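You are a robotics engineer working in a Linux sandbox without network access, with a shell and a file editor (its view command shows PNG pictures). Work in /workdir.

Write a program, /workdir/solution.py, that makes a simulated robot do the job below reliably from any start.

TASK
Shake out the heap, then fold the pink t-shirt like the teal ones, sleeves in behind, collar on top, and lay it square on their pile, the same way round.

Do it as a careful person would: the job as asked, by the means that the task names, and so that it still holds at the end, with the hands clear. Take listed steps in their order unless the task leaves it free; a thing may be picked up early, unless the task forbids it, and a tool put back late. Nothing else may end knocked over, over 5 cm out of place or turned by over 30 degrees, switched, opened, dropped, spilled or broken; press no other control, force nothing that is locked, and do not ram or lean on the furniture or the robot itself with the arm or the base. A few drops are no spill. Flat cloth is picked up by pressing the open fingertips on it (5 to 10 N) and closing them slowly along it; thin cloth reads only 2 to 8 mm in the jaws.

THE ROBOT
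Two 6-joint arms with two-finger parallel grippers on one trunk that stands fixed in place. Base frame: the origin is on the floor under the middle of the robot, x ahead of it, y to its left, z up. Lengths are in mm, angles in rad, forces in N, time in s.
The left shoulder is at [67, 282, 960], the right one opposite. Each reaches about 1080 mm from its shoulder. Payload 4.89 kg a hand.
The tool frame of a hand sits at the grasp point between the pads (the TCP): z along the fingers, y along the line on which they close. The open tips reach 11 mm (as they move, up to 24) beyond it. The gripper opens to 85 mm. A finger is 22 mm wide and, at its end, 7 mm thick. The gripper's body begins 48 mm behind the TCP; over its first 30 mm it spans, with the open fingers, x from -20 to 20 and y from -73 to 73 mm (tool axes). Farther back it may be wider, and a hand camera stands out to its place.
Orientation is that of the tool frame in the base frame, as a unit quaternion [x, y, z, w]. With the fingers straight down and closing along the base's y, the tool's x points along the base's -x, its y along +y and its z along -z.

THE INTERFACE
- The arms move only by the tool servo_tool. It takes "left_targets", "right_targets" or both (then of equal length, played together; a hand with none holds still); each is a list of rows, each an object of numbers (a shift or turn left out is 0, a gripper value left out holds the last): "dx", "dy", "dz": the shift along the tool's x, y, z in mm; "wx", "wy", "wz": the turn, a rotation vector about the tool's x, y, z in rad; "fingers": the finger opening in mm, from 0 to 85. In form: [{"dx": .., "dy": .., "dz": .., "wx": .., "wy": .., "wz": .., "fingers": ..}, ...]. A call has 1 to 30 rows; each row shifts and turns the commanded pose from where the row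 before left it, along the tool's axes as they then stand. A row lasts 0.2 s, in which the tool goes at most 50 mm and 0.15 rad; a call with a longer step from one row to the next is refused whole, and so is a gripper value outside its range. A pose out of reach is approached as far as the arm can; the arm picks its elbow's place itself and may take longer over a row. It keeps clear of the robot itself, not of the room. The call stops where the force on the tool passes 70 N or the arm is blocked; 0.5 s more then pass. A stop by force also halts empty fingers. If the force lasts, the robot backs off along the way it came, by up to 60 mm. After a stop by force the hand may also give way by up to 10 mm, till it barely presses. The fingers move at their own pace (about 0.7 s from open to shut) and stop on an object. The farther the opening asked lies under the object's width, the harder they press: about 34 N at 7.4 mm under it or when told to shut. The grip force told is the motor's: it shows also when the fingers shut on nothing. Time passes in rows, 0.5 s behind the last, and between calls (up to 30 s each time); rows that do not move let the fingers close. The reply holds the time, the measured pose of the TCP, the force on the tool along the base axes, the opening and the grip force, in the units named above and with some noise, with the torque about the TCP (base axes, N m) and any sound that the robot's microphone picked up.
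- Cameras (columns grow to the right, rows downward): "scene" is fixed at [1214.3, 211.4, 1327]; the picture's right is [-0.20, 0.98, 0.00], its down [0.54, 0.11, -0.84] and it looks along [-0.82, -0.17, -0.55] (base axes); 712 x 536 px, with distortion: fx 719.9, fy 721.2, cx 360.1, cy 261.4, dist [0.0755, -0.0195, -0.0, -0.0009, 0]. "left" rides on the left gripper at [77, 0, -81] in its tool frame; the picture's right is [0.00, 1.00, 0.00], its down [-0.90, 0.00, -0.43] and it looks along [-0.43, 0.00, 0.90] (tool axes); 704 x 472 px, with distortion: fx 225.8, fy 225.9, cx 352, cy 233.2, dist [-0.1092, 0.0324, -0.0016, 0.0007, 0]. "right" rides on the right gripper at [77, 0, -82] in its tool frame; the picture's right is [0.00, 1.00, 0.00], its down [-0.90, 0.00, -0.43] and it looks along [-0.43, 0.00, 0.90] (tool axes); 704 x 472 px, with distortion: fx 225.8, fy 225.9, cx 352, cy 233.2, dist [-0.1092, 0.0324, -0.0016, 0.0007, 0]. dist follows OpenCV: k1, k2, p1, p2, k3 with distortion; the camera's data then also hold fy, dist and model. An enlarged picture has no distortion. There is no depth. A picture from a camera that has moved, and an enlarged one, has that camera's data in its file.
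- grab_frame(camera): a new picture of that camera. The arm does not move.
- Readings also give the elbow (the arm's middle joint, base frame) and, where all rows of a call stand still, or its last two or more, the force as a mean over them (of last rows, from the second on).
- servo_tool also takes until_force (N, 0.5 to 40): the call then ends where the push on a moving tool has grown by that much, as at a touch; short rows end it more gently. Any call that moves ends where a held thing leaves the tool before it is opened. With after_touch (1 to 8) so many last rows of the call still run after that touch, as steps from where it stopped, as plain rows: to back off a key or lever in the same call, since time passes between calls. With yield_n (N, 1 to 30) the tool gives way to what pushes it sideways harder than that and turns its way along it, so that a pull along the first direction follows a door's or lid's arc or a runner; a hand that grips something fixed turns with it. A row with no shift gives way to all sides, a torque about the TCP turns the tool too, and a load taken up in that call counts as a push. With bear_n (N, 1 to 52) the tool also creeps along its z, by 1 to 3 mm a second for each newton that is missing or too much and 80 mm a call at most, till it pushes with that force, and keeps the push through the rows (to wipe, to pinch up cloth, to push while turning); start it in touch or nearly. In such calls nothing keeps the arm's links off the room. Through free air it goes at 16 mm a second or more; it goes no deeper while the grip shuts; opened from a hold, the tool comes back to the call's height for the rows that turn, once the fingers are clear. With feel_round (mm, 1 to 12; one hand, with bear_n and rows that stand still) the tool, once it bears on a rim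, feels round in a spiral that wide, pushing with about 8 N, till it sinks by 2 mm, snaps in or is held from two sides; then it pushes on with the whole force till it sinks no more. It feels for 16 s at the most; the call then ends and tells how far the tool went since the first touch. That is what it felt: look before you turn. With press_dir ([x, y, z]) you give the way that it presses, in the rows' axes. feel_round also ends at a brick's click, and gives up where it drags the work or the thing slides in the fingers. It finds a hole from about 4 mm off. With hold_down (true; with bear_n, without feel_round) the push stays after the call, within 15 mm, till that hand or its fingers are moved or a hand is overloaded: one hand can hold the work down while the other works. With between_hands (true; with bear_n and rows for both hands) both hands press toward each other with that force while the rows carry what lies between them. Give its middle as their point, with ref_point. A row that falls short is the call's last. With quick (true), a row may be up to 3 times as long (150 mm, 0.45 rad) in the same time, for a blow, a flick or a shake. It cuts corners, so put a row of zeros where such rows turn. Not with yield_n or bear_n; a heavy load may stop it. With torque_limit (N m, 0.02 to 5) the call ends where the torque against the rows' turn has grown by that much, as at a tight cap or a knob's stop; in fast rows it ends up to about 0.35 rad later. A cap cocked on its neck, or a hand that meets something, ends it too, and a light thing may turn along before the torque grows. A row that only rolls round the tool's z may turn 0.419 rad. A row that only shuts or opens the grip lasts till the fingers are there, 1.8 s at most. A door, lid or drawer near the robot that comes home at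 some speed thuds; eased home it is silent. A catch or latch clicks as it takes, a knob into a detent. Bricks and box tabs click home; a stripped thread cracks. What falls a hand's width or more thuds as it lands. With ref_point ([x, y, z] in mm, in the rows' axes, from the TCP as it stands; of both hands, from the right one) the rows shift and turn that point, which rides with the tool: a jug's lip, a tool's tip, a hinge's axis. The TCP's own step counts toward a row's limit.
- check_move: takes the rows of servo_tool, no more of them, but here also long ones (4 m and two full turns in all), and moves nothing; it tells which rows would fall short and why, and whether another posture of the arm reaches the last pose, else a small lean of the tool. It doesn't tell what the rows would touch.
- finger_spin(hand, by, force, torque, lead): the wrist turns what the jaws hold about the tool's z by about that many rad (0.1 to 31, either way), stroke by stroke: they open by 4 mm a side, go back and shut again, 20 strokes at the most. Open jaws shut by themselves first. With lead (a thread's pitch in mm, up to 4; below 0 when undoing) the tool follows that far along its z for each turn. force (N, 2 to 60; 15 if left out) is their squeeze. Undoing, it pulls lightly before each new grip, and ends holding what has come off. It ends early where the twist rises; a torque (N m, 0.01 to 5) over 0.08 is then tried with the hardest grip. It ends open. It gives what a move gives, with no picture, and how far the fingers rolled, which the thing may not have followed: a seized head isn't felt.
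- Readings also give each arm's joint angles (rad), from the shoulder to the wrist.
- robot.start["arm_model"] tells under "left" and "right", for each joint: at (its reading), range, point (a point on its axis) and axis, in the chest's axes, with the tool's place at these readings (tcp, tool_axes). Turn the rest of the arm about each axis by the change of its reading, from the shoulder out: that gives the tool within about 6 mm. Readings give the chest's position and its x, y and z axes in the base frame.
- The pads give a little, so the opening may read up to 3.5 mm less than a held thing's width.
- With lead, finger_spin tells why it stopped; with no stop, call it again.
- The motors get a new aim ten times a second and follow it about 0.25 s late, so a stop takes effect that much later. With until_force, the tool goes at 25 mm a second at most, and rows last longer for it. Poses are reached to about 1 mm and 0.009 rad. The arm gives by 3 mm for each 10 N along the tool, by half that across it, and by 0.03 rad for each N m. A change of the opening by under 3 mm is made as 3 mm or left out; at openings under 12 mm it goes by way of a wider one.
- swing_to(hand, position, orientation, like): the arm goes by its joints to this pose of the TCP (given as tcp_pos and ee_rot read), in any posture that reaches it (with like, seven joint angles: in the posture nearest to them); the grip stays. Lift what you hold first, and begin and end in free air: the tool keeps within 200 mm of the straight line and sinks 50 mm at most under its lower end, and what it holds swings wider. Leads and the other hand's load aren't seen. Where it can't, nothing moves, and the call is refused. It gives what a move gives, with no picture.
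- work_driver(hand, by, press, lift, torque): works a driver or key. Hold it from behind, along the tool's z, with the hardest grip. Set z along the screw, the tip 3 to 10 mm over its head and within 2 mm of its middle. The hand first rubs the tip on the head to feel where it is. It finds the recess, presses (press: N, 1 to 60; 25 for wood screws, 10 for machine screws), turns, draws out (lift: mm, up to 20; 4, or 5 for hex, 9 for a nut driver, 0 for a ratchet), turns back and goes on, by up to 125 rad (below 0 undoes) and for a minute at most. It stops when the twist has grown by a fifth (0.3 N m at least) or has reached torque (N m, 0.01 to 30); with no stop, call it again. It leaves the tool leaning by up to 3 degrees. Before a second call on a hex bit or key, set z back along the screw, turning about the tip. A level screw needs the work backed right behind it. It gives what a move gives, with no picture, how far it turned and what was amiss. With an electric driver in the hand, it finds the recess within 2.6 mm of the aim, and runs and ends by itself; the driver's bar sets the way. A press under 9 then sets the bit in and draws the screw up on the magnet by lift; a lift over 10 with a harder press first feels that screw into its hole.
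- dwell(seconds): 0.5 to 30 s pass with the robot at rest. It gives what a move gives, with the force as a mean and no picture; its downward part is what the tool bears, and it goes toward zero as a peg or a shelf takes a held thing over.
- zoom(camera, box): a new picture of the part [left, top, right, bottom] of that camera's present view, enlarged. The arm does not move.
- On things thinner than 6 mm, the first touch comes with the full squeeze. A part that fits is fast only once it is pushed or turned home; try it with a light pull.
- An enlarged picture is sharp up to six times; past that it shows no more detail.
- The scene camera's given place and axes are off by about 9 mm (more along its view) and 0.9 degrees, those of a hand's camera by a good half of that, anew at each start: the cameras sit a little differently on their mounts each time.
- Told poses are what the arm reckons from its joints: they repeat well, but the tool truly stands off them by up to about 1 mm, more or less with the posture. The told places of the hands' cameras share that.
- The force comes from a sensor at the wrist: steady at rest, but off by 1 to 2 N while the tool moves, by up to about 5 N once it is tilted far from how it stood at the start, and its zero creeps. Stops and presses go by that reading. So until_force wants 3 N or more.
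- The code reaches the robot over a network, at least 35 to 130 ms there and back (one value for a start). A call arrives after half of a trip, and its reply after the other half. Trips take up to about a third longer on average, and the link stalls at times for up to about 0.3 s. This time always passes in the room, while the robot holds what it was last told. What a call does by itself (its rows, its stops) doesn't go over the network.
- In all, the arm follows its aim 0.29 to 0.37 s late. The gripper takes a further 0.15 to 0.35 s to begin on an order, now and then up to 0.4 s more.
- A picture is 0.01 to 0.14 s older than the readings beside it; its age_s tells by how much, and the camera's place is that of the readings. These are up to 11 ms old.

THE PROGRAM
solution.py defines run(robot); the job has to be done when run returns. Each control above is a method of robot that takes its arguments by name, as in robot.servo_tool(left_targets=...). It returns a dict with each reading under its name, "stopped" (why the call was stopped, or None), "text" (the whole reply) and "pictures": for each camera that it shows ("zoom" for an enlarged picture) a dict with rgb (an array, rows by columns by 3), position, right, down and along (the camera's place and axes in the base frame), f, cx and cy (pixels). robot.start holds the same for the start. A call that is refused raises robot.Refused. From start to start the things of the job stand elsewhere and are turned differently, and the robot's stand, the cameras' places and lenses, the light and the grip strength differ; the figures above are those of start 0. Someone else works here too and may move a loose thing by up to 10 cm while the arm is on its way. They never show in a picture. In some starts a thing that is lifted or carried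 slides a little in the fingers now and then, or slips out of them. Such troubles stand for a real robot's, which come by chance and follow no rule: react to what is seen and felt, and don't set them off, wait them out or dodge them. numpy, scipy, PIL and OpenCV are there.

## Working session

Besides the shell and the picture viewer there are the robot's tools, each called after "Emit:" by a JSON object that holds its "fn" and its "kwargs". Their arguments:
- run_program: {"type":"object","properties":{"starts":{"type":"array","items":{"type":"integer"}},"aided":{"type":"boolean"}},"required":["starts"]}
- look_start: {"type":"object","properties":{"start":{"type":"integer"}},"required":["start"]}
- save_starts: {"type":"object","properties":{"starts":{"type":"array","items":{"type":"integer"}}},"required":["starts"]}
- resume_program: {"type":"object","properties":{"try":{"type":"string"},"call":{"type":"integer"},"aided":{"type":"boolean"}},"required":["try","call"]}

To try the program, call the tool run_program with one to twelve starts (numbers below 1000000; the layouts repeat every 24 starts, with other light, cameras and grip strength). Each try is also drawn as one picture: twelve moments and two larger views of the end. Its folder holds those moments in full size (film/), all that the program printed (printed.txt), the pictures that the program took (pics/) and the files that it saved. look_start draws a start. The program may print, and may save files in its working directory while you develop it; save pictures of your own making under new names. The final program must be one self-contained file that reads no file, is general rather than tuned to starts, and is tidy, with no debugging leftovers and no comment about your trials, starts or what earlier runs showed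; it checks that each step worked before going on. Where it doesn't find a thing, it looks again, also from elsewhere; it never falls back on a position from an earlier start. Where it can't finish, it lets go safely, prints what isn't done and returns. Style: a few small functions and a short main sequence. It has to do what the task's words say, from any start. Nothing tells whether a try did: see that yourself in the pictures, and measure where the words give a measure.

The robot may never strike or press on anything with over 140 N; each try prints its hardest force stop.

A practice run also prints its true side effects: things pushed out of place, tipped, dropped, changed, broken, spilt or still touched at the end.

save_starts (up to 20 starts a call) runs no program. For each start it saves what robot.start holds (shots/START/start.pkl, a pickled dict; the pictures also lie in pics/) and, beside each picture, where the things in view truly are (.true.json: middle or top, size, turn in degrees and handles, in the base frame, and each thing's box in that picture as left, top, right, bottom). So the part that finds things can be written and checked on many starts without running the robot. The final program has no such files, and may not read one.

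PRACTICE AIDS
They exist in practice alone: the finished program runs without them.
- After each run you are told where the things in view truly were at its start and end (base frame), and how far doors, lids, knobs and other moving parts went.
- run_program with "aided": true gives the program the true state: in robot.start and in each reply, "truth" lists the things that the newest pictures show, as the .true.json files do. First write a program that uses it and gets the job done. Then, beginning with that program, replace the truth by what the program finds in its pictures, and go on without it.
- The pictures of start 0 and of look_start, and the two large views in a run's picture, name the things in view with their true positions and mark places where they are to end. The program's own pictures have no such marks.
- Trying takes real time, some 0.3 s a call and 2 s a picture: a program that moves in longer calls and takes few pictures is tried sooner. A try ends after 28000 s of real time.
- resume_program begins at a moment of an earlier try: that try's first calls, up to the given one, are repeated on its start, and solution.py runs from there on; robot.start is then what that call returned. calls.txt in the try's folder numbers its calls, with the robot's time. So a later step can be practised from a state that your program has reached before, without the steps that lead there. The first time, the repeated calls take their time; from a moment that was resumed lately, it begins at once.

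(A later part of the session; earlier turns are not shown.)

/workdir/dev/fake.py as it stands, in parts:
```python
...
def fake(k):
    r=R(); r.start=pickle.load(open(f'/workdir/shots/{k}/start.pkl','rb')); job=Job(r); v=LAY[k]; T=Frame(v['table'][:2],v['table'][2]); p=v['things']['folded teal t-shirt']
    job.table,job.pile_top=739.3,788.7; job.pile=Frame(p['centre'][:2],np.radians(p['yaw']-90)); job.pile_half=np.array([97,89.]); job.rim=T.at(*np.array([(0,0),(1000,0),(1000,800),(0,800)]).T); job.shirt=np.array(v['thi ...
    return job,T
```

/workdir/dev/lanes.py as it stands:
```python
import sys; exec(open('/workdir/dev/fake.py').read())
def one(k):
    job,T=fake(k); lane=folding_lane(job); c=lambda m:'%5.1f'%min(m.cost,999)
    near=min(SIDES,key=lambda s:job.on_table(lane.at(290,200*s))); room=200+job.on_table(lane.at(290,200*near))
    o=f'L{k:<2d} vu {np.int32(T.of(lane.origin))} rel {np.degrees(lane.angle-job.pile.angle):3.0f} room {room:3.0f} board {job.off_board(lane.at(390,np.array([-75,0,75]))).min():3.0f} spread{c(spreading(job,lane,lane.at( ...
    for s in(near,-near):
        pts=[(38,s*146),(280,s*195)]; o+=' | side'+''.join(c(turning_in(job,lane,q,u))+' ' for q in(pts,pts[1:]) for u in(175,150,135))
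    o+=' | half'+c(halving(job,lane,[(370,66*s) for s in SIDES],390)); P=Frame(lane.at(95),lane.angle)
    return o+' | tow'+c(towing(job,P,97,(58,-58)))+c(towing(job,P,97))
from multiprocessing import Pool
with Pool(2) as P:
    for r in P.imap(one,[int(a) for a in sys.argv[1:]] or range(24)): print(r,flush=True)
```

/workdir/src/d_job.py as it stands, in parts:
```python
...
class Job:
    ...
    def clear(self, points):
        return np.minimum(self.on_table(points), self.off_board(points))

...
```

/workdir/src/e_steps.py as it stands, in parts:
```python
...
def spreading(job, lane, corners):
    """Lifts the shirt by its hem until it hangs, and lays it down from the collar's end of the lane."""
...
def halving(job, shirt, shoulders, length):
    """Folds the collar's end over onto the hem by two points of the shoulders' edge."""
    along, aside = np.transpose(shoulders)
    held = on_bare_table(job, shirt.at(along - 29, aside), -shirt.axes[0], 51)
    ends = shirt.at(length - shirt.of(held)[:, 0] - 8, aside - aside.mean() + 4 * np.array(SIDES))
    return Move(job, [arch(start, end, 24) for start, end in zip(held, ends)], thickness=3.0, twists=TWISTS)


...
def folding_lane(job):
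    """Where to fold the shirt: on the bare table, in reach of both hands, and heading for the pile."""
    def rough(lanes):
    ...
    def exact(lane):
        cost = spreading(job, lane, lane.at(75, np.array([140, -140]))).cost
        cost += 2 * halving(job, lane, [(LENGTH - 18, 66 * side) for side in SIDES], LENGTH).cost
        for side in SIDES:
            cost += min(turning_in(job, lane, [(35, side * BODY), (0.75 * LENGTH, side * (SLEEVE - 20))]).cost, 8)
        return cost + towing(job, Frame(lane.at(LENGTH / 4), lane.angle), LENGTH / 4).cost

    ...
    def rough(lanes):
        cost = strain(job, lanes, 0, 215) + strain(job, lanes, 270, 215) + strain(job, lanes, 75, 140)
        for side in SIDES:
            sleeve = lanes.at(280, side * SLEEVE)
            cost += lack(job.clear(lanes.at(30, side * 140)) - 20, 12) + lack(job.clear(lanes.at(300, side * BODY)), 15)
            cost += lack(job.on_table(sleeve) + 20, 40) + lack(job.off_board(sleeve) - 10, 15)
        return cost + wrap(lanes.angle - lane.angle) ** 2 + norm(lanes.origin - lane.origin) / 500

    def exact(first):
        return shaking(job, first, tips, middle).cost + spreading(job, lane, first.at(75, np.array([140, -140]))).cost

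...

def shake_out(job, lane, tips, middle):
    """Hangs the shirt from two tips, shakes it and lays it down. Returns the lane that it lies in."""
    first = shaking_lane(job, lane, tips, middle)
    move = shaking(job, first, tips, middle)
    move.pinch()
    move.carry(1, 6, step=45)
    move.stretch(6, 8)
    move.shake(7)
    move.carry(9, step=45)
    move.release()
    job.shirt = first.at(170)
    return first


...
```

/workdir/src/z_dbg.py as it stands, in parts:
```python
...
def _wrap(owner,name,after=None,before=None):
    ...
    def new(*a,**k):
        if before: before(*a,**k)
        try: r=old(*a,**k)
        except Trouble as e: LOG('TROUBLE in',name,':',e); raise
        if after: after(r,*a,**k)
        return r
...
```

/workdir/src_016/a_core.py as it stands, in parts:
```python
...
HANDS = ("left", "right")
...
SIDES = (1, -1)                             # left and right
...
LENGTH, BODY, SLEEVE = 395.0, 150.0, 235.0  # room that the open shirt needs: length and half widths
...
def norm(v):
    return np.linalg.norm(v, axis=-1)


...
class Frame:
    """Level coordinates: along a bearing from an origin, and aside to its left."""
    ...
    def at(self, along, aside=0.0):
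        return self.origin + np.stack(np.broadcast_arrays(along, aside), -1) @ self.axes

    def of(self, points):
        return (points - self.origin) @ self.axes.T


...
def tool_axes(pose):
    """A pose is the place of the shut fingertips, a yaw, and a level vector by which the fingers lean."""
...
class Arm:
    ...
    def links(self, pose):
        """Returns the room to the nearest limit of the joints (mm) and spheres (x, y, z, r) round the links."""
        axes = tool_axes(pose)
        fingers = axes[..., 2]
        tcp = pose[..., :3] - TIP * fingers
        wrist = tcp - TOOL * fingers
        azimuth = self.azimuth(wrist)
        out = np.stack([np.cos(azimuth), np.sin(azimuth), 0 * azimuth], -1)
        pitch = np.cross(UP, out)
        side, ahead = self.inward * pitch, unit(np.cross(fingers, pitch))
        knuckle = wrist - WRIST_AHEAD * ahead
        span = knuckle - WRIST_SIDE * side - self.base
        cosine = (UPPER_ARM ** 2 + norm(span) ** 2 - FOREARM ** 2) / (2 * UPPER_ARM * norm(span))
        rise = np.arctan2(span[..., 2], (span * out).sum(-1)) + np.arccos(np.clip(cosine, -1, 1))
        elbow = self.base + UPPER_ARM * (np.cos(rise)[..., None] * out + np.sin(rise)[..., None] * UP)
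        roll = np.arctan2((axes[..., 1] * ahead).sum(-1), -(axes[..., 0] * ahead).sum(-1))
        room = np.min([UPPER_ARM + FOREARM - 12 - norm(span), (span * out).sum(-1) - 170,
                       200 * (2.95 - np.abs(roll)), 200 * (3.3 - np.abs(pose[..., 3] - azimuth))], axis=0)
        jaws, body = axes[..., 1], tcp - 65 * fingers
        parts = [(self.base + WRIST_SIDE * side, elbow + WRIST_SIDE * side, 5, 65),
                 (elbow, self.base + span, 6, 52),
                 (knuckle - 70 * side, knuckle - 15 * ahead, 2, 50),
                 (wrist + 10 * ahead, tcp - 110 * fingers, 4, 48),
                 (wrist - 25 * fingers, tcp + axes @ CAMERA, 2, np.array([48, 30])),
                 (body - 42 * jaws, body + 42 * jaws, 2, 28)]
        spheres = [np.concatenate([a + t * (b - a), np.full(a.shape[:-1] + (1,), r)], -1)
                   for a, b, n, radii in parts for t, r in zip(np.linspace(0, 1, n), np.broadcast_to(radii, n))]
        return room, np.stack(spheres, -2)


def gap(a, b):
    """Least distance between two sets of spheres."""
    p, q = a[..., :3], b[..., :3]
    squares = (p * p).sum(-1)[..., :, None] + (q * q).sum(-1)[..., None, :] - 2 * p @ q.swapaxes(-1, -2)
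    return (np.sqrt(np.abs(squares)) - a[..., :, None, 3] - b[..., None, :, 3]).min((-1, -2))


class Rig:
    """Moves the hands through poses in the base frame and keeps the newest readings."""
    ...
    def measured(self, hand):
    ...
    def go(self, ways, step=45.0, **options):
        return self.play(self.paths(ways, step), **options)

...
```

View /workdir/runs/017_start1040/film.png

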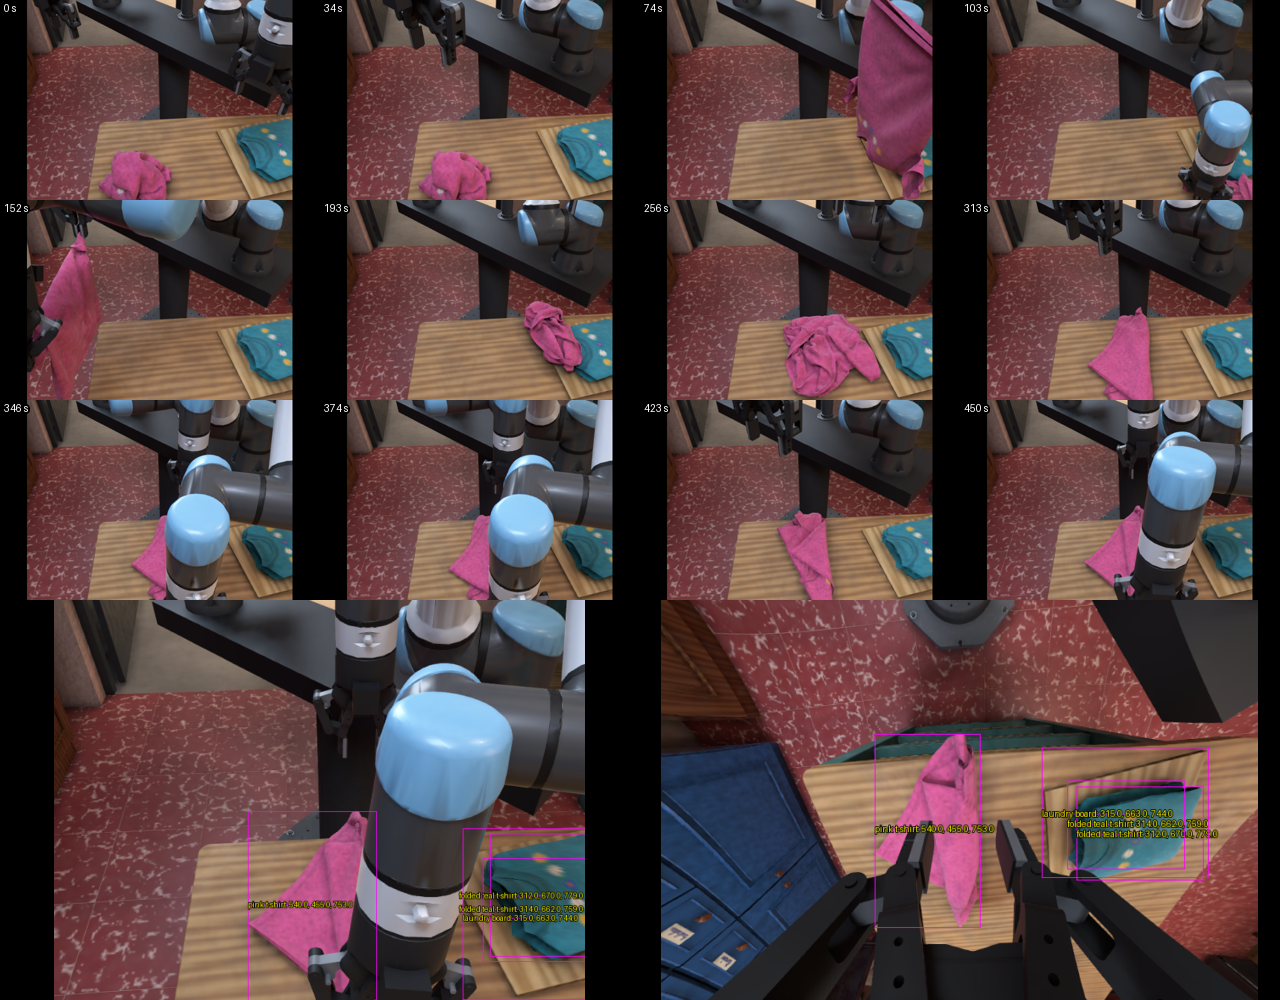

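```bash
cd /workdir; for d in runs/01[1-7]_*; do t=$(grep -E "TROUBLE|DISTURBED" $d/log.txt | cut -c1-70 | sed 's/TROUBLE in //' | sort | uniq -c | tr -s ' ' | tr '\n' ';'); s=$(grep -E "^STEP (shake|spread)" $d/log.txt | sed 's/STEP //;s/shake_out/K/;s/spread/S/' | tr -d '\n'); if [ -n "$t" -o "$s" != "KS" ]; then echo "$(basename $d) $s $t"; fi; done | cut -c1-330; cat dev/fake.py
```

```text
011_start882 KS  1 pinch : the fingers did not catch the cloth;
012_start889 KS  3 pinch : the cloth is out of reach;
012_start906 KS  1 pinch : the fingers did not catch the cloth;
013_start912 KS  1 check_pile : the shirt does not lie square on the pile; 2 lay_on_pile : the fingers did not catch the cloth; 2 pinch : the fingers did not catch the cloth;
013_start915 KS  1 fold : the shirt is not folded to the pile's size; 1 fold_in_half : the shirt is not folded to the pile's size; 1 pinch : the cloth cannot be taken where it lies;
013_start918 KS  3 lay_on_pile : the fingers did not catch the cloth; 3 pinch : the fingers did not catch the cloth;
013_start920 KS  1 fold : the shirt is not folded to the pile's size; 1 fold_in_half : the shirt is not folded to the pile's size; 1 pinch : the cloth cannot be taken where it lies;
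013_start922 KS  6 DISTURBED; 1 fold : the sleeves are not folded in; 1 fold_sides : the sleeves are not folded in; 6 pinch : the shirt was moved;
013_start923 KS  1 carry : the cloth could not be carried all the way; 1 check_pile : the shirt does not lie square on the pile; 1 lay_on_pile : the cloth could not be carried all the way;
013_start924 KS  6 DISTURBED; 1 fold : the sleeves are not folded in; 1 fold_sides : the sleeves are not folded in; 6 pinch : the shirt was moved;
013_start926 KS  2 carry : the cloth could not be carried all the way; 1 check_pile : the shirt does not lie square on the pile; 2 lay_on_pile : the cloth could not be carried all the way;
013_start931 KS  6 DISTURBED; 1 fold : the sleeves are not folded in; 1 fold_sides : the sleeves are not folded in; 6 pinch : the shirt was moved;
013_start932 KS  1 check_pile : the shirt does not lie square on the pile; 1 lay_on_pile : the fingers did not catch the cloth; 1 pinch : the fingers did not catch the cloth;
013_start935 KS  6 DISTURBED; 1 fold : the sleeves are not folded in; 1 fold_sides : the sleeves are not folded in; 6 pinch : the shirt was moved;
014_start939 KSS  1 check_pile : the shirt does not lie square on the pile;
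014_start940 KS  2 carry : the cloth could not be carried all the way;
014_start942 KS  1 DISTURBED; 1 pinch : the shirt was moved;
014_start947 KS  1 carry : the cloth could not be carried all the way; 1 fold : the shirt is not folded to the pile's size; 1 fold_in_half : the shirt is not folded to the pile's size;
014_start954 KSKKKKKK  1 carry : the cloth could not be carried all the way; 1 fold : the shirt is not shaken out flat; 1 open_out : the shirt is not shaken out flat; 6 pinch : the cloth cannot be taken where it lies; 6 shake_out : the cloth cannot be taken where it lies; 1 spread : the cloth could not be carried all the way;
015_start961 KSKSKKKKKK  1 fold : the shirt is not shaken out flat; 1 fold : the sleeves are not folded in; 1 fold_sides : the sleeves are not folded in; 1 open_out : the shirt is not shaken out flat; 11 pinch : the cloth cannot be taken where it lies; 6 shake_out : the cloth cannot be taken where it lies;
016_start1026 KS  1 check_pile : the shirt does not lie square on the pile;
016_start987 KS  1 check_pile : the shirt does not lie square on the pile; 1 pinch : the cloth cannot be taken where it lies;
016_start995 KSSSS 
017_start1040 KSKKKSKKKKKKKKKK  2 carry : the cloth could not be carried all the way; 2 fold : the shirt is not shaken out flat; 2 open_out : the shirt is not shaken out flat; 5 pinch : the cloth cannot be taken where it lies; 5 shake_out : the cloth cannot be taken where it lies; 2 spread : the cloth could not be carried all th
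"""a Job from the true layout, for planning tests"""
import sys,os,pickle,numpy as np
sys.path.insert(0,'/workdir/dev'); os.makedirs('/tmp/fake',exist_ok=True); os.chdir('/tmp/fake')
exec(compile(open('/workdir/solution.py').read(),'solution.py','exec'),globals())
V.update(DEFAULT)
LAY=pickle.load(open('/workdir/dev/layouts.pkl','rb'))
class R: pass
def fake(k):
    r=R(); r.start=pickle.load(open(f'/workdir/shots/{k}/start.pkl','rb')); job=Job(r); v=LAY[k]; T=Frame(v['table'][:2],v['table'][2]); p=v['things']['folded teal t-shirt']
    job.table,job.pile_top=739.3,788.7; job.pile=Frame(p['centre'][:2],np.radians(p['yaw']-90)); job.pile_half=np.array([97,89.]); job.rim=T.at(*np.array([(0,0),(1000,0),(1000,800),(0,800)]).T); job.shirt=np.array(v['things']['pink t-shirt']['centre'][:2])
    return job,T
```

```bash
cd /workdir; grep -n -B8 -A3 "TROUBLE in carry" runs/017_start1040/log.txt | sed -n 14,40p | cut -c1-190; cat > /tmp/t.py <<'E'
exec(open('/workdir/dev/fake.py').read())
job,T=fake(8)
lane=Frame((780,348),np.radians(146.2))
job.pile=Frame((323.6,654.7),np.radians(146.2))
hem=Frame((709,314),np.radians(126.2))
m=spreading(job,lane,hem.at(0,np.array([148,-148])))
print(m.cost)
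np.set_printoptions(precision=2,suppress=True,linewidth=200)
for h,w in m.ways.items(): print(h); print(w)
rm={h:job.rig.arm[h].links(w) for h,w in m.ways.items()}
print(rm['left'][0],rm['right'][0]); print(gap(rm['left'][1],rm['right'][1]))
a,b=rm['left'][1],rm['right'][1]
for i in range(len(a)):
    d=norm(a[i][:,None,:3]-b[i][None,:,:3])-a[i][:,None,3]-b[i][None,:,3]; k=np.unravel_index(d.argmin(),d.shape); print(i,k,d.min().round(),a[i][k[0]],b[i][k[1]])
print(b[7])
E
python3 /tmp/t.py
```

```text
171-105 t 179.8 dt12 rows 4 l:[530.5, 691.2, 1202.7] F[-1.5, -1.7, -1.4] w2.0 g32.3 r:[369.2, 437.0, 1197.8] F[0.4, 2.7, 2.0] w2.3 g33.3 stopped in row 4 (left hand): the force on the tool c
172-span 288
173-106 t 180.8 dt7 rows 20 l:[472.9, 725.4, 1178.5] F[-0.8, -2.3, -0.6] w2.0 g33.4 r:[339.6, 457.3, 1186.4] F[0.3, 2.1, 1.9] w2.3 g33.1 
174-107 t 181.7 dt5 rows 18 l:[479.6, 720.6, 1154.1] F[-1.1, -2.0, -0.5] w2.0 g33.0 r:[339.0, 457.9, 1183.9] F[0.8, 2.2, 1.9] w2.3 g33.1 
175-108 t 182.5 dt5 rows 18 l:[483.2, 719.0, 1141.4] F[-1.5, -2.5, 0.3] w2.0 g32.7 r:[339.1, 458.0, 1183.5] F[1.1, 2.5, 1.4] w2.3 g33.0 
176-109 t 183.4 dt6 rows 21 l:[478.9, 721.5, 1152.4] F[-1.0, -1.9, -2.2] w2.0 g32.7 r:[339.1, 458.1, 1183.6] F[0.5, 2.4, 1.6] w2.3 g32.5 
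177-110 t 185.7 dt18 rows 1 l:[478.2, 722.2, 1153.4] F[0.4, 0.0, -2.1] w25.9 g0.1 r:[338.9, 457.8, 1184.0] F[-0.8, 0.5, 2.7] w26.5 g0.1 
178-111 t 186.6 dt2 rows 2 l:[478.1, 721.9, 1164.4] F[0.0, -0.1, -1.6] w25.9 g0.2 r:[338.6, 457.6, 1186.9] F[-0.4, 0.4, 1.9] w26.5 g0.1 
179:TROUBLE in carry : the cloth could not be carried all the way
180-TROUBLE in spread : the cloth could not be carried all the way
181-112 t 189.8 dt3 rows 8 l:[597.5, 419.1, 1176.6] F[-0.2, 0.2, -1.7] w70.4 g0.1 r:[472.0, -291.9, 1080.3] F[0.2, 0.5, -0.3] w70.0 g0.0 
182-113 zoom {'camera': 'left', 'box': [150, 0, 550, 290]}
2.5651851786474
right
[[ 601.83  231.85  869.3     0.63    0.      0.  ]
 [ 601.83  231.85  739.3     0.63    0.      0.  ]
 [ 588.84  249.6   739.3     0.63    0.      0.  ]
 [ 537.98  306.99  909.3     0.74    0.06    0.19]
 [ 457.42  386.11 1069.3     0.86    0.07    0.39]
 [ 378.07  466.65 1179.3     0.98    0.05    0.8 ]
 [ 361.38  441.72 1179.3     0.98    0.04    0.6 ]
 [ 315.71  490.34 1154.3     0.98    0.04    0.6 ]
 [ 328.18  482.   1104.3     0.98    0.04    0.6 ]
 [ 506.01  362.95  927.3     0.98    0.03    0.4 ]
 [ 683.84  243.9   751.3     0.98    0.01    0.2 ]
 [ 683.84  243.9   869.3     0.98    0.01    0.2 ]]
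left
[[ 800.22  417.94  869.3     0.63    0.      0.  ]
 [ 800.22  417.94  739.3     0.63    0.      0.  ]
 [ 787.23  435.69  739.3     0.63    0.      0.  ]
 [ 723.18  474.92  909.3     0.74    0.      0.  ]
 [ 620.77  575.36 1069.3     0.86    0.      0.  ]
 [ 517.14  674.39 1179.3     0.98    0.      0.  ]
 [ 533.83  699.32 1179.3     0.98    0.      0.  ]
 [ 471.47  723.02 1154.3     0.98    0.      0.  ]
 [ 483.94  714.67 1104.3     0.98    0.      0.  ]
 [ 661.77  595.62  927.3     0.98    0.      0.  ]
 [ 839.6   476.58  751.3     0.98    0.      0.  ]
 [ 839.6   476.58  869.3     0.98    0.      0.  ]]
[153.03 175.53 188.55 212.64 206.26 172.14 154.01 199.36 228.37 241.96 132.63 112.42] [47.52 66.8  61.13 69.77 40.83 51.45 29.74 14.87 40.19 79.3  42.97 27.82]
[ 78.99  78.99  76.37  99.74 121.6   80.74  50.76  16.26  25.41 168.93 150.06 150.06]
0 (np.int64(12), np.int64(13)) 79.0 [ 687.06  397.45 1135.8    50.  ] [ 609.36  238.43 1135.8    48.  ]
1 (np.int64(12), np.int64(13)) 79.0 [ 687.06  397.45 1005.8    50.  ] [ 609.36  238.43 1005.8    48.  ]
2 (np.int64(12), np.int64(13)) 76.0 [ 674.68  412.08 1005.8    50.  ] [ 596.19  256.38 1005.8    48.  ]
3 (np.int64(12), np.int64(13)) 100.0 [ 612.83  442.55 1175.8    50.  ] [ 528.6   263.69 1172.28   48.  ]
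4 (np.int64(3), np.int64(12)) 122.0 [ 174.91  330.25 1273.47   65.  ] [ 371.9   199.21 1274.24   50.  ]
5 (np.int64(2), np.int64(18)) 81.0 [ 159.78  329.97 1172.2    65.  ] [ 331.56  347.33 1204.97   30.  ]
6 (np.int64(3), np.int64(18)) 51.0 [ 179.1   349.18 1276.74   65.  ] [ 315.37  329.91 1228.72   30.  ]
7 (np.int64(3), np.int64(12)) 16.0 [ 166.37  338.33 1278.64   65.  ] [ 260.64  253.78 1313.22   50.  ]
8 (np.int64(3), np.int64(12)) 25.0 [ 165.83  337.5  1278.61   65.  ] [ 271.36  246.11 1263.6    50.  ]
9 (np.int64(2), np.int64(12)) 169.0 [ 192.45  339.6  1157.74   65.  ] [ 425.49  178.77 1136.69   50.  ]
10 (np.int64(18), np.int64(16)) 150.0 [796.76 412.59 856.8   30.  ] [682.07 217.24 883.12  48.  ]
11 (np.int64(18), np.int64(16)) 150.0 [796.76 412.59 974.8   30.  ] [ 682.07  217.24 1001.12   48.  ]
[[ -58.59 -357.9   959.9    65.  ]
 [ -21.69 -287.19 1030.09   65.  ]
 [  15.21 -216.48 1100.29   65.  ]
 [  52.12 -145.77 1170.48   65.  ]
 [  89.02  -75.06 1240.67   65.  ]
 [ 207.82 -137.05 1240.67   52.  ]
 [ 243.32  -69.03 1256.77   52.  ]
 [ 278.82   -1.01 1272.88   52.  ]
 [ 314.32   67.01 1288.98   52.  ]
 [ 349.82  135.03 1305.08   52.  ]
 [ 385.32  203.06 1321.18   52.  ]
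 [ 328.58  232.67 1321.18   50.  ]
 [ 260.64  253.78 1313.22   50.  ]
 [ 309.66  347.71 1379.56   48.  ]
 [ 310.    369.99 1341.48   48.  ]
 [ 310.34  392.28 1303.39   48.  ]
 [ 310.68  414.56 1265.31   48.  ]
 [ 304.8   326.11 1394.89   48.  ]
 [ 269.7   378.54 1203.72   30.  ]
 [ 347.51  420.21 1216.31   28.  ]
 [ 277.22  459.62 1240.03   28.  ]]
```

```bash
cd /workdir; cp -r src src_017; cp solution.py /tmp/solution_017.py; (cat src/a_core.py; cat <<'E'

def run(robot):
    rig=Rig(robot); np.set_printoptions(precision=2,suppress=True,linewidth=200)
    def show(t):
        (r1,a),(r2,b)=(rig.arm[h].links(rig.measured(h)) for h in HANDS)
        d=norm(a[:,None,:3]-b[None,:,:3])-a[:,None,3]-b[None,:,3]; k=np.unravel_index(d.argmin(),d.shape)
        print(t,rig.measured('left'),rig.measured('right'),'room',r1,r2,'gap',k,d.min(),rig.reading['right_joint angles'],rig.reading['right_elbow'],rig.reading['left_elbow'])
    show('start'); print(robot.start['text'])
    def check(hand,d):
        A=tool_axes(rig.pose[hand]); v=A.T@np.array(d,float)
        r=robot.check_move(**{hand+'_targets':[dict(dx=v[0]/4,dy=v[1]/4,dz=v[2]/4)]*4}); print(hand,d,r['text'])
    for d in ((-30,0,0),(0,30,0),(0,0,-40),(0,0,30),(30,0,0)): check('right',d)
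    R=np.array([328.18,482.,1104.3,0.98,0.04,0.6]); R2=np.array([506.01,362.95,927.3,0.98,0.03,0.4])
    L=np.array([483.94,714.67,1104.3,0.98,0,0]); L2=np.array([661.77,595.62,927.3,0.98,0,0])
    print(rig.go({'left':[L+(L2-L)*.2],'right':[R+(R2-R)*.2]})); print(rig.reading['text']); show('skip')
E
) > solution.py
```

```text
(no output)
```

Emit:
{"fn": "resume_program", "kwargs": {"try": "017_start1040", "call": 48}}

```text
start 1040: the program ran to its end; ended at 77 s after 6 calls; force stops 0; side effects: toddler tee is still touched; picture: runs/018_start1040/film.png
truly, at the start (base frame, mm): pink t-shirt middle [669.0, 421.0, 773.0], its own corners (two of the hem, then the upper outer ends) [[604.0, 491.0, 746.0], [629.0, 406.0, 742.0], [645.0, 317.0, 742.0], [732.0, 500.0, 741.0]], the middle of its top edge [743.0, 360.0, 755.0], 23% lying open; folded teal t-shirt middle [328.0, 661.0, 779.0], turned -123.0 degrees; folded teal t-shirt middle [330.0, 653.0, 759.0], turned -126.0 degrees; laundry board middle [331.0, 654.0, 744.0], turned -124.0 degrees
truly, at the end (base frame, mm): pink t-shirt middle [453.0, 577.0, 887.0], its own corners (two of the hem, then the upper outer ends) [[529.0, 703.0, 1077.0], [360.0, 450.0, 1071.0], [411.0, 452.0, 773.0], [564.0, 688.0, 779.0]], the middle of its top edge [428.0, 581.0, 769.0], 18% lying open; folded teal t-shirt middle [328.0, 661.0, 779.0], turned -123.0 degrees; folded teal t-shirt middle [330.0, 653.0, 759.0], turned -126.0 degrees; laundry board middle [331.0, 654.0, 744.0], turned -124.0 degrees
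, 1385.1]
right_tcp_pos: [339.4, 457.5, 1185.0]
right_ee_rot: [-0.448, 0.84, 0.261, 0.159]
right_ft_force: [-0.2, 2.0, 1.4]
right_wrist_torque: [-0.09, -0.14, -0.19]
right_gripper_width: 1.6
right_finger_force: 32.6
right_joint angles: [1.047, 0.798, 0.0, 0.592, 1.957, 1.306, 0.145]
right_elbow: [206.0, -152.9, 1256.9]
right hand out of reach, approached as far as the arm can: row 2 (row 2: the arm would meet the other arm; short by 33.0 mm and 0.035 rad)
left joints allow a turn about the tool's z of: [3.142, -2.967]
right joints allow a turn about the tool's z of: [2.793, -3.142]
chest position: [-0.0, -0.0, 960.1]
chest axes: [[1.0, 0.0001, 0.0], [-0.0001, 1.0, 0.0], [0.0, 0.0, 1.0]]
right (-30, 0, 0) right hand would fall short: row 1, 2, 3, 4 (row 1: the arm would meet the other arm; short by 7.0 mm and 0.0 rad; no clear posture reaches the last pose from here; it does with the tool turned by [0.14, 0.175, 0.122] rad about the base axes)
right (0, 30, 0) right hand would fall short: row 1, 2, 3, 4 (row 1: the arm would meet the other arm; short by 6.0 mm and 0.0 rad; no clear posture reaches the last pose from here; it does with the tool turned by [0.262, 0.035, 0.035] rad about the base axes)
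right (0, 0, -40) every row is in reach
right (0, 0, 30) every row is in reach
right (30, 0, 0) every row is in reach
True
clock: 77.0
left_tcp_pos: [520.7, 690.2, 1093.3]
left_ee_rot: [-0.47, 0.883, 0.0, -0.001]
left_ft_force: [-1.1, -1.1, -1.5]
left_wrist_torque: [-0.09, 0.0, -0.06]
left_gripper_width: 2.9
left_finger_force: 32.8
left_joint angles: [-0.784, 0.068, 0.0, 1.628, 1.693, 1.573, 0.195]
left_elbow: [85.2, 435.0, 1384.1]
right_tcp_pos: [363.1, 444.6, 1090.9]
right_ee_rot: [-0.453, 0.848, 0.234, 0.147]
right_ft_force: [-0.5, 1.5, 2.1]
right_wrist_torque: [-0.18, -0.14, -0.18]
right_gripper_width: 1.6
right_finger_force: 32.6
right_joint angles: [1.021, 0.792, 0.0, 0.808, 2.107, 1.323, 0.105]
right_elbow: [212.0, -158.0, 1258.1]
left joints allow a turn about the tool's z of: [3.142, -2.793]
right joints allow a turn about the tool's z of: [2.793, -3.142]
chest position: [-0.1, -0.2, 960.1]
chest axes: [[1.0, 0.0, 0.0001], [0.0, 1.0, 0.0002], [-0.0001, -0.0002, 1.0]]
skip [ 520.66  690.18 1068.8     0.98   -0.     -0.  ] [ 364.01  457.58 1070.14    0.98    0.04    0.56] room 243.54628881010296 53.74688952665292 gap (np.int64(3), np.int64(12)) 60.52418877134639 [1.021, 0.792, 0.0, 0.808, 2.107, 1.323, 0.105] [212.0, -158.0, 1258.1] [85.2, 435.0, 1384.1]
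```

```bash
cd /workdir; cp /tmp/solution_017.py solution.py; head -1 runs/018_start1040/printed.txt; grep -H "out of reach, app" runs/01[1-7]_*/log.txt | sed -E 's/runs.//; s/.log.txt:/ /; s/ F\[[^]]*\] w[0-9.]+ g[0-9.]+//g; s/out of reach, approached as far as the arm can//' | cut -c1-250 | head -40
```

```text
start [ 471.7   725.15 1153.2     0.98    0.01    0.  ] [ 340.22  471.74 1165.08    0.98    0.04    0.62] room 201.09566090565977 23.553363874184356 gap (np.int64(2), np.int64(18)) 41.09810593753164 [1.047, 0.798, 0.0, 0.592, 1.957, 1.306, 0.145] [206.0, -152.9, 1256.9] [67.1, 418.1, 1385.1]
```

```bash
cd /workdir; grep -H -E "out of reach|would meet|short by" runs/0*/log.txt | grep -v TROUBLE | cut -c1-100 | head; sed -n '/^48 /p' runs/017_start1040/log.txt; python3 - <<'E'
import re,glob
# calls that ended early: many rows but little time
for f in sorted(glob.glob('runs/01[1-7]_*/log.txt')):
    last=0
    for l in open(f):
        m=re.match(r'(\d+) t ([\d.]+) dt\d+ rows (\d+)',l)
        if m:
            t,n=float(m[2]),int(m[3])
            if t-last<0.2*n+0.3 and 'stopped' not in l: print(f[5:-8],l[:150].strip())
            last=t
E
```

```text
48 t 75.5 dt10 rows 20 l:[471.8, 724.9, 1177.7] F[-1.7, -3.1, -0.7] w2.9 g32.7 r:[339.2, 457.5, 1185.0] F[-0.2, 2.0, 1.4] w1.6 g33.0 
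011_start867 95 t 172.3 dt2 rows 4 l:[447.1, 663.3, 866.8] F[0.0, -0.2, 0.6] w54.1 g0.0 r:[383.3, 502.0, 863.5] F[-1.5, 0.8, -0.4] w54.1 g0.0
013_start935 37 t 66.1 dt13 rows 5 l:[403.1, -325.2, 1073.8] F[0.8, -1.9, -0.8] w4.4 g12.9 r:[812.4, -454.1, 1073.8] F[-1.6, 0.3, -0.3] w4.8 g6.4
015_start968 48 t 84.9 dt12 rows 20 l:[475.0, 730.6, 1178.6] F[-0.3, -3.3, 0.0] w3.3 g29.6 r:[328.1, 475.7, 1174.4] F[2.6, 1.9, -0.4] w1.7 g30.4
015_start968 49 t 85.9 dt8 rows 18 l:[481.8, 727.7, 1156.8] F[-0.7, -2.5, -1.1] w3.3 g29.6 r:[328.2, 476.4, 1170.3] F[2.9, 2.1, -0.8] w1.7 g29.8
017_start1040 48 t 75.5 dt10 rows 20 l:[471.8, 724.9, 1177.7] F[-1.7, -3.1, -0.7] w2.9 g32.7 r:[339.2, 457.5, 1185.0] F[-0.2, 2.0, 1.4] w1.6 g33.0
017_start1040 49 t 76.3 dt7 rows 18 l:[480.0, 720.2, 1153.7] F[-1.6, -2.8, -0.3] w2.9 g33.0 r:[339.1, 458.2, 1183.6] F[-0.3, 2.3, 1.6] w1.6 g32.7
017_start1040 50 t 77.2 dt7 rows 18 l:[482.7, 717.8, 1140.9] F[-1.9, -2.6, -0.8] w2.9 g32.7 r:[338.6, 458.8, 1182.8] F[-0.2, 2.1, 1.6] w1.6 g32.9
017_start1040 51 t 78.0 dt7 rows 21 l:[478.5, 720.8, 1152.8] F[-2.2, -2.4, -1.2] w2.9 g33.3 r:[338.6, 458.7, 1182.9] F[-0.4, 2.4, 1.8] w1.6 g32.6
017_start1040 106 t 180.8 dt7 rows 20 l:[472.9, 725.4, 1178.5] F[-0.8, -2.3, -0.6] w2.0 g33.4 r:[339.6, 457.3, 1186.4] F[0.3, 2.1, 1.9] w2.3 g33.1
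017_start1040 107 t 181.7 dt5 rows 18 l:[479.6, 720.6, 1154.1] F[-1.1, -2.0, -0.5] w2.0 g33.0 r:[339.0, 457.9, 1183.9] F[0.8, 2.2, 1.9] w2.3 g33.1
017_start1040 108 t 182.5 dt5 rows 18 l:[483.2, 719.0, 1141.4] F[-1.5, -2.5, 0.3] w2.0 g32.7 r:[339.1, 458.0, 1183.5] F[1.1, 2.5, 1.4] w2.3 g33.0
017_start1040 109 t 183.4 dt6 rows 21 l:[478.9, 721.5, 1152.4] F[-1.0, -1.9, -2.2] w2.0 g32.7 r:[339.1, 458.1, 1183.6] F[0.5, 2.4, 1.6] w2.3 g32.5
```

```bash
cd /workdir; export OMP_NUM_THREADS=1; sh dev/build.sh; time python3 dev/lanes.py > /tmp/l65.txt; sed -i 's/elbow + WRIST_SIDE \* side, 5, 65)/elbow + WRIST_SIDE * side, 5, 100)/' src/a_core.py; sh dev/build.sh; python3 dev/lanes.py > /tmp/l100.txt; paste -d'\n' /tmp/l65.txt /tmp/l100.txt | uniq
```

```text
L0  vu [230  -9] rel   0 room 246 board   9 spread  1.7 | side  0.1   0.1   0.1   0.0   0.0   0.0  | side434.1 434.1 434.4   0.0   0.0   0.0  | half  0.9 | tow  0.7  0.0
L1  vu [193  14] rel   0 room 204 board  29 spread  9.4 | side  0.0   0.0   0.0   0.0   0.0   0.0  | side106.8   4.2   3.5 105.3   2.6   2.0  | half  3.2 | tow588.4  0.0
L2  vu [250   0] rel  10 room 231 board   5 spread  3.7 | side  0.0   0.0   0.0   0.0   0.0   0.0  | side  4.0   2.4   2.1   1.6   1.2   0.9  | half  2.1 | tow  4.0  0.2
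L3  vu [287  43] rel  20 room 190 board  47 spread  4.1 | side  3.8   3.7   3.6   0.0   0.0   0.0  | side999.0 999.0 999.0   0.0   0.0   0.0  | half  4.2 | tow868.3  0.0
L3  vu [287  43] rel  20 room 190 board  47 spread  4.9 | side  4.3   4.3   4.6   0.0   0.0   0.0  | side999.0 999.0 999.0   0.0   0.0   0.0  | half  4.2 | tow995.1  0.0
L4  vu [184  16] rel -10 room 216 board  62 spread  1.8 | side  0.0   0.0   0.0   0.0   0.0   0.0  | side  0.2   0.0   0.0   0.3   0.0   0.0  | half  1.0 | tow208.6  0.0
L5  vu [234   5] rel   0 room 220 board  59 spread  3.2 | side  0.0   0.0   0.0   0.0   0.0   0.0  | side  2.3   1.6   1.3   1.2   0.5   0.2  | half  1.1 | tow434.6  0.0
L6  vu [225   7] rel   0 room 216 board  39 spread  0.9 | side  0.0   0.0   0.0   0.0   0.0   0.0  | side  0.0   0.0   0.0   0.0   0.0   0.0  | half  0.8 | tow  3.0  0.0
L7  vu [254  10] rel  10 room 225 board  23 spread  3.1 | side  1.4   0.9   1.0   0.2   0.1   0.1  | side  0.0   0.0   0.0   0.0   0.0   0.0  | half  2.3 | tow600.6  0.2
L7  vu [482 125] rel  60 room 322 board  19 spread  0.8 | side  0.1   0.1   0.1   0.0   0.0   0.0  | side447.3 447.7 448.2   0.0   0.0   0.0  | half  0.6 | tow601.0  0.2
L8  vu [207 -13] rel -10 room 198 board  12 spread  3.5 | side  0.5   0.5   0.5   0.0   0.0   0.0  | side797.2 797.2 797.2   0.0   0.0   0.0  | half  2.2 | tow625.0  0.0
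L8  vu [207 -13] rel -10 room 198 board  12 spread  4.1 | side  0.5   0.5   0.5   0.0   0.0   0.0  | side797.2 797.2 797.2   0.0   0.0   0.0  | half  2.2 | tow647.0  0.0
L9  vu [185  12] rel -10 room 217 board  32 spread  0.6 | side  0.0   0.0   0.0   0.0   0.0   0.0  | side  0.8   0.5   0.3   0.0   0.0   0.0  | half  1.2 | tow  2.7  0.0
L9  vu [185  12] rel -10 room 217 board  32 spread  0.8 | side  0.0   0.0   0.0   0.0   0.0   0.0  | side  0.8   0.5   0.3   0.0   0.0   0.0  | half  1.2 | tow  2.7  0.0
L10 vu [253  -1] rel   0 room 239 board  19 spread  2.6 | side  0.0   0.0   0.0   0.0   0.0   0.0  | side  0.5   0.2   0.2   0.5   0.2   0.1  | half  1.1 | tow  4.0  0.0
L10 vu [253  -1] rel   0 room 239 board  19 spread  2.3 | side  0.0   0.0   0.0   0.0   0.0   0.0  | side  0.5   0.2   0.2   0.5   0.2   0.1  | half  1.1 | tow  4.0  0.0
L11 vu [459 131] rel  60 room 285 board  49 spread  0.5 | side  0.2   0.2   0.2   0.0   0.0   0.0  | side489.8 491.0 490.6   0.0   0.0   0.0  | half  0.6 | tow798.0  0.0
L11 vu [459 131] rel  60 room 285 board  49 spread  0.7 | side  0.2   0.2   0.2   0.0   0.0   0.0  | side489.8 491.0 490.6   0.0   0.0   0.0  | half  0.6 | tow798.3  0.0
L12 vu [192   4] rel   0 room 219 board  29 spread  2.2 | side  0.0   0.0   0.0   0.0   0.0   0.0  | side  1.4   0.9   0.6   0.5   0.2   0.2  | half  0.9 | tow  3.4  0.0
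L13 vu [169  11] rel   0 room 212 board  59 spread  3.3 | side  0.0   0.0   0.0   0.0   0.0   0.0  | side  1.3   1.1   0.6   1.4   1.3   0.7  | half  1.1 | tow443.6  0.0
L13 vu [169  11] rel   0 room 212 board  59 spread  3.5 | side  0.0   0.0   0.0   0.0   0.0   0.0  | side  1.3   1.1   0.6   1.4   1.3   0.7  | half  1.1 | tow443.6  0.0
L14 vu [238 -12] rel   0 room 233 board   9 spread  4.0 | side  0.0   0.0   0.0   0.0   0.0   0.0  | side  2.2   2.0   1.5   1.2   1.1   0.5  | half  1.6 | tow209.4  0.0
L15 vu [172  12] rel   0 room 215 board  19 spread  1.5 | side  0.0   0.0   0.0   0.0   0.0   0.0  | side  3.7   2.3   1.9   0.0   0.0   0.0  | half  1.4 | tow  3.2  0.0
L16 vu [164  33] rel   0 room 218 board  29 spread  0.7 | side  0.0   0.0   0.0   0.0   0.0   0.0  | side  0.1   0.0   0.0   0.0   0.0   0.0  | half  0.9 | tow  1.9  0.0
L17 vu [305   0] rel -10 room 291 board  22 spread  0.7 | side  0.0   0.0   0.0   0.0   0.0   0.0  | side  4.0   4.7   2.6   0.0   0.0   0.0  | half  0.3 | tow  1.1  0.0
L18 vu [359  90] rel  50 room 211 board  21 spread  3.7 | side  2.4   2.3   2.3   0.0   0.0   0.0  | side999.0 999.0 999.0   0.0   0.0   0.3  | half  1.7 | tow974.7  0.0
L19 vu [256   0] rel  10 room 237 board  23 spread  1.4 | side  0.0   0.0   0.0   0.0   0.0   0.0  | side  0.0   0.0   0.0   0.0   0.0   0.0  | half  1.0 | tow208.9  0.0
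L19 vu [256   0] rel  10 room 237 board  23 spread  1.5 | side  0.0   0.0   0.0   0.0   0.0   0.0  | side  0.0   0.0   0.0   0.0   0.0   0.0  | half  1.0 | tow208.9  0.0
L20 vu [230   5] rel   0 room 221 board  39 spread  0.2 | side  0.0   0.0   0.0   0.0   0.0   0.0  | side  0.0   0.0   0.0   0.0   0.0   0.0  | half  0.9 | tow  2.7  0.0
L20 vu [230   5] rel   0 room 221 board  39 spread  0.3 | side  0.0   0.0   0.0   0.0   0.0   0.0  | side  0.0   0.0   0.0   0.0   0.0   0.0  | half  0.9 | tow  2.8  0.0
L21 vu [202   4] rel -10 room 223 board  32 spread  1.6 | side  0.0   0.0   0.0   0.0   0.0   0.0  | side  2.6   2.1   1.7   0.0   0.0   0.0  | half  1.5 | tow  3.2  0.0
L22 vu [374 107] rel  60 room 223 board  39 spread  0.7 | side  0.4   0.4   0.4   0.0   0.0   0.0  | side618.4 620.6 620.6   0.0   0.0   0.0  | half  0.6 | tow854.1  0.0
L23 vu [231  -2] rel -10 room 227 board  22 spread  1.1 | side  0.0   0.0   0.0   0.0   0.0   0.0  | side  0.9   0.8   0.3   0.0   0.0   0.0  | half  0.8 | tow  3.1  0.0
real	3m20.378s
user	4m33.565s
sys	1m43.837s
```

```bash
cd /workdir; export OMP_NUM_THREADS=1; cat > /tmp/t2.py <<'E'
exec(open('/workdir/dev/fake.py').read())
np.set_printoptions(precision=2,suppress=True,linewidth=200)
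job,T=fake(8)
lane=Frame((780,348),np.radians(146.2))
job.pile=Frame((323.6,654.7),np.radians(146.2))
hem=Frame((709,314),np.radians(126.2))
m=spreading(job,lane,hem.at(0,np.array([148,-148])))
rm={h:job.rig.arm[h].links(w) for h,w in m.ways.items()}
print(m.cost,m.ways['right'][:,4:].T,m.ways['left'][:,4:].T,rm['right'][0],gap(rm['left'][1],rm['right'][1]),sep='\n')
job,T=fake(7)
def best_lane(job, angles, rough, exact):
    steps = np.arange(-800, 801, 10)
    origins = job.pile.at(*np.meshgrid(steps, steps))
    origins = origins[job.clear(origins) > -60]
    for angle in angles:
        costs = rough(Frame(origins, angle)); lane=Frame(origins[costs.argmin()], angle)
        if costs.min()<25: print(round(np.degrees(angle-job.pile.angle)),T.of(lane.origin),round(costs.min(),1),round(exact(lane),1),spreading(job, lane, lane.at(75, np.array([140, -140]))).cost)
folding_lane(job)
E
python3 /tmp/t2.py
```

```text
3.4029976132581834
[[ 0.    0.    0.    0.06  0.07  0.05 -0.35 -0.35 -0.35 -0.18  0.01  0.01]
 [ 0.    0.    0.    0.19  0.39  0.8   0.72  0.72  0.72  0.36  0.2   0.2 ]]
[[0.   0.   0.   0.   0.   0.   0.   0.11 0.11 0.11 0.11 0.11]
 [0.   0.   0.   0.   0.   0.   0.   0.17 0.17 0.17 0.17 0.17]]
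[47.52 66.8  61.13 69.77 40.83 51.45 26.64 17.42 39.54 41.3  42.97 27.82]
[ 78.99  78.99  76.37  99.74  86.6   45.74  47.81  33.2   42.4  115.15 110.71 110.71]
-70 [ 43.87 155.91] 13.6 6.4 2.35075460451062
-60 [102.33 131.77] 18.7 13.1 5.501701663570048
-20 [135.26  29.22] 20.9 335.8 314.89876803459896
-10 [154.51  17.85] 9.6 527.3 311.72359303289124
0 [193.72   5.09] 3.9 241.8 5.3005900633531615
10 [254.27  10.88] 4.1 217.3 3.203945551416777
20 [326.19  35.92] 5.7 214.4 3.056000000000001
30 [398.11  60.96] 7.2 11.1 3.327470799771636
40 [459.36  76.73] 8.1 13.5 2.560323213758611
50 [521.31 102.47] 8.4 10.9 1.2242324121643435
60 [482.8  125.21] 7.3 10.3 0.8297437415779596
70 [534.07 141.68] 8.0 9.1 0.23200000000000004Traceback (most recent call last):
  File "/tmp/t2.py", line 18, in <module>
    folding_lane(job)
    ~~~~~~~~~~~~^^^^^
  File "solution.py", line 1181, in new
  File "solution.py", line 1201, in <lambda>
AttributeError: 'NoneType' object has no attribute 'origin'
```

```bash
cd /workdir; export OMP_NUM_THREADS=1; sed -i 's/elbow + WRIST_SIDE \* side, 5, 100)/elbow + WRIST_SIDE * side, 5, 65)/' src/a_core.py; sh dev/build.sh; cat > /tmp/t2.py <<'E'
exec(open('/workdir/dev/fake.py').read())
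np.set_printoptions(precision=1,suppress=True,linewidth=200)
def show(job,L,R):
    a,b=job.rig.arm['left'].links(L)[1],job.rig.arm['right'].links(R)[1]
    d=norm(a[:,None,:3]-b[None,:,:3])-a[:,None,3]-b[None,:,3]
    print([(int(k//21),int(k%21),int(d.flat[k])) for k in d.argsort(None)[:6]])
    return a,b
job,T=fake(8)
a,b=show(job,np.array([471.7,725.15,1153.2,0.98,0.01,0]),np.array([340.22,471.74,1165.08,0.98,0.04,0.62])); print(a[:5],b[9:])
job,T=fake(7)
lane=Frame(T.at(254.27,10.88),job.pile.angle+np.radians(10))
m=halving(job, lane, [(LENGTH - 18, 66 * side) for side in SIDES], LENGTH)
for L,R in zip(m.ways['left'],m.ways['right']): show(job,L,R)
E
python3 /tmp/t2.py; grep -h -A1 "STEP fold_in_half" runs/*_start{871,895}/log.txt
```

```text
[(2, 18, 40), (3, 12, 46), (3, 18, 50), (4, 12, 54), (4, 17, 54), (4, 13, 55)]
[[ 165.7  337.5  959.9   65. ]
 [ 166.   337.9 1066.1   65. ]
 [ 166.3  338.2 1172.4   65. ]
 [ 166.5  338.5 1278.6   65. ]
 [ 166.8  338.8 1384.9   65. ]] [[ 365.8  110.3 1313.7   52. ]
 [ 404.3  177.1 1327.8   52. ]
 [ 348.9  209.1 1327.8   50. ]
 [ 281.9  233.1 1319.7   50. ]
 [ 334.4  324.2 1387.2   48. ]
 [ 334.7  347.4 1349.6   48. ]
 [ 334.9  370.5 1312.    48. ]
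 [ 335.2  393.6 1274.4   48. ]
 [ 329.3  302.4 1402.1   48. ]
 [ 294.2  358.9 1212.1   30. ]
 [ 372.   400.3 1225.6   28. ]
 [ 301.7  439.2 1250.1   28. ]]
[(1, 12, 11), (12, 14, 26), (12, 13, 26), (9, 13, 28), (2, 12, 31), (11, 14, 32)]
[(0, 12, 21), (12, 14, 26), (12, 13, 26), (1, 12, 29), (11, 14, 32), (11, 13, 33)]
[(12, 13, 18), (12, 14, 19), (18, 16, 29), (12, 17, 31), (11, 14, 31), (11, 13, 32)]
[(1, 12, 36), (18, 16, 41), (18, 19, 42), (12, 14, 49), (12, 13, 50), (9, 13, 56)]
[(18, 16, 44), (18, 19, 46), (12, 14, 51), (12, 13, 51), (12, 15, 63), (12, 17, 63)]
[(18, 16, 46), (18, 19, 50), (12, 14, 54), (12, 13, 55), (12, 15, 66), (12, 17, 67)]
[(18, 16, 49), (18, 19, 54), (12, 14, 61), (12, 13, 62), (18, 20, 70), (12, 15, 72)]
[(18, 16, 50), (18, 19, 57), (12, 14, 65), (12, 13, 65), (18, 20, 70), (18, 15, 75)]
[(18, 16, 50), (18, 19, 57), (12, 14, 65), (12, 13, 65), (18, 20, 70), (18, 15, 75)]
STEP fold_in_half
measure [869 276] 156.0 L 394 W 214
--
STEP fold_in_half
measure [434 106] 80.4 L 350 W 143
```

```bash
cd /workdir; python3 dev/looks.py 015 -t half,placed -r 1.0 -H 135 -c 6; cp /tmp/m.png /tmp/m15.png; python3 dev/looks.py 016 -t half,placed -r 1.0 -H 135 -c 6; python3 dev/score.py 015 016 | cut -c1-170
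```

```text
960 L0  | half 187x198 fill 0.89 out  4 print 127 | placed 185x187 fill 0.93 out  4 print 108 turn -0.7 edges collar  -1 fold -13 far  -2 near  10 
961 L1  
962 L2  | half 193x191 fill 0.89 out 11 print 123 | placed 197x195 fill 0.88 out 13 print 129 turn  2.3 edges collar   5 fold  -3 far   7 near   7 
963 L3  | half 188x192 fill 0.91 out  6 print 120 | placed 194x186 fill 0.90 out  6 print 115 turn -2.7 edges collar  -0 fold  -5 far  -4 near  14 
964 L4  | half 191x183 fill 0.93 out  5 print 117 | placed 193x177 fill 0.96 out  2 print 110 turn  1.7 edges collar   0 fold  -4 far  -4 near   4 
965 L5  | half 193x185 fill 0.90 out 13 print 123 | placed 191x174 fill 0.96 out  2 print 114 turn -6.1 edges collar   2 fold   2 far -12 near  17 
968 L8  | half 193x204 fill 0.88 out  9 print 122 | placed 191x198 fill 0.90 out  9 print 121 turn  2.0 edges collar  -4 fold  -1 far  14 near   3 
971 L11 | half 191x200 fill 0.89 out  7 print 111 | placed 193x188 fill 0.90 out  4 print 105 turn -2.9 edges collar   2 fold -10 far   2 near   9 
974 L14 | half 184x195 fill 0.92 out  8 print 123 | placed 201x200 fill 0.91 out  7 print 122 turn -0.8 edges collar  10 fold  -8 far  19 near   1 
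978 L18 | half 190x198 fill 0.90 out  6 print 122 | placed 191x193 fill 0.92 out  4 print 114 turn  2.8 edges collar  -2 fold  -0 far  -0 near  10 
982 L22 | half 190x211 fill 0.89 out  9 print 119 | placed 197x210 fill 0.88 out  9 print 118 turn  1.8 edges collar   6 fold  -5 far  12 near  16 
983 L23 | half 182x191 fill 0.91 out 10 print 114 | placed 190x193 fill 0.93 out  5 print 124 turn  2.4 edges collar  10 fold -14 far   5 near  10 
984 L0  | half 183x186 fill 0.89 out  9 print 113 | placed 189x178 fill 0.92 out  7 print 119 turn -3.2 edges collar  -8 fold  -3 far  -6 near   9 
985 L1  | half 191x176 fill 0.94 out  4 print 122 | placed 199x173 fill 0.92 out  4 print 104 turn  2.0 edges collar   1 fold   0 far  -8 near   0 
986 L2  | half 186x190 fill 0.90 out  8 print 116 | placed 191x188 fill 0.91 out  5 print 124 turn  1.0 edges collar   0 fold  -8 far   5 near   3 arch=0.7
987 L3  | half 196x220 fill 0.85 out  8 print 121 | placed 196x218 fill 0.85 out 10 print 105 turn  1.1 edges collar   3 fold  -4 far  23 near  15 
992 L8  | half 185x204 fill 0.81 out 17 print 111 | placed 199x199 fill 0.90 out  7 print 107 turn -2.4 edges collar   8 fold  -7 far  12 near   9 arch=0.7
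995 L11 | half 192x182 fill 0.89 out  6 print 110 | placed 190x175 fill 0.93 out  3 print  99 turn -5.4 edges collar   1 fold  -4 far  -5 near   5 
1002 L18 | half 186x204 fill 0.87 out  6 print 114 | placed 190x202 fill 0.90 out  2 print  96 turn -1.0 edges collar  -1 fold  -9 far   9 near  15 
1006 L22 | half 192x190 fill 0.93 out  3 print 117 | placed 197x202 fill 0.89 out  8 print 105 turn -0.4 edges collar   6 fold  -8 far   4 near  18 arch=0.7
1011 L3  | half 188x218 fill 0.92 out  1 print 118 | placed 193x208 fill 0.92 out  2 print 112 turn -2.0 edges collar   2 fold  -9 far  14 near  17 arch=0.7 waist=(140, 1
1019 L11 | half 200x197 fill 0.89 out  7 print 124 | placed 191x188 fill 0.91 out  4 print 110 turn -1.3 edges collar  -7 fold  -0 far   7 near   2 waist=(140, 170) middl
1026 L18 | half 214x218 fill 0.73 out 29 print  77 | placed 220x221 fill 0.83 out  8 print  82 turn -4.4 edges collar  14 fold   9 far   8 near  34 arch=0.7 waist=(140, 1
1030 L22 | half 196x200 fill 0.89 out  8 print 115 | placed 190x195 fill 0.93 out  8 print 108 turn -1.9 edges collar  -3 fold  -5 far   5 near  13 waist=(140, 170) middl
```

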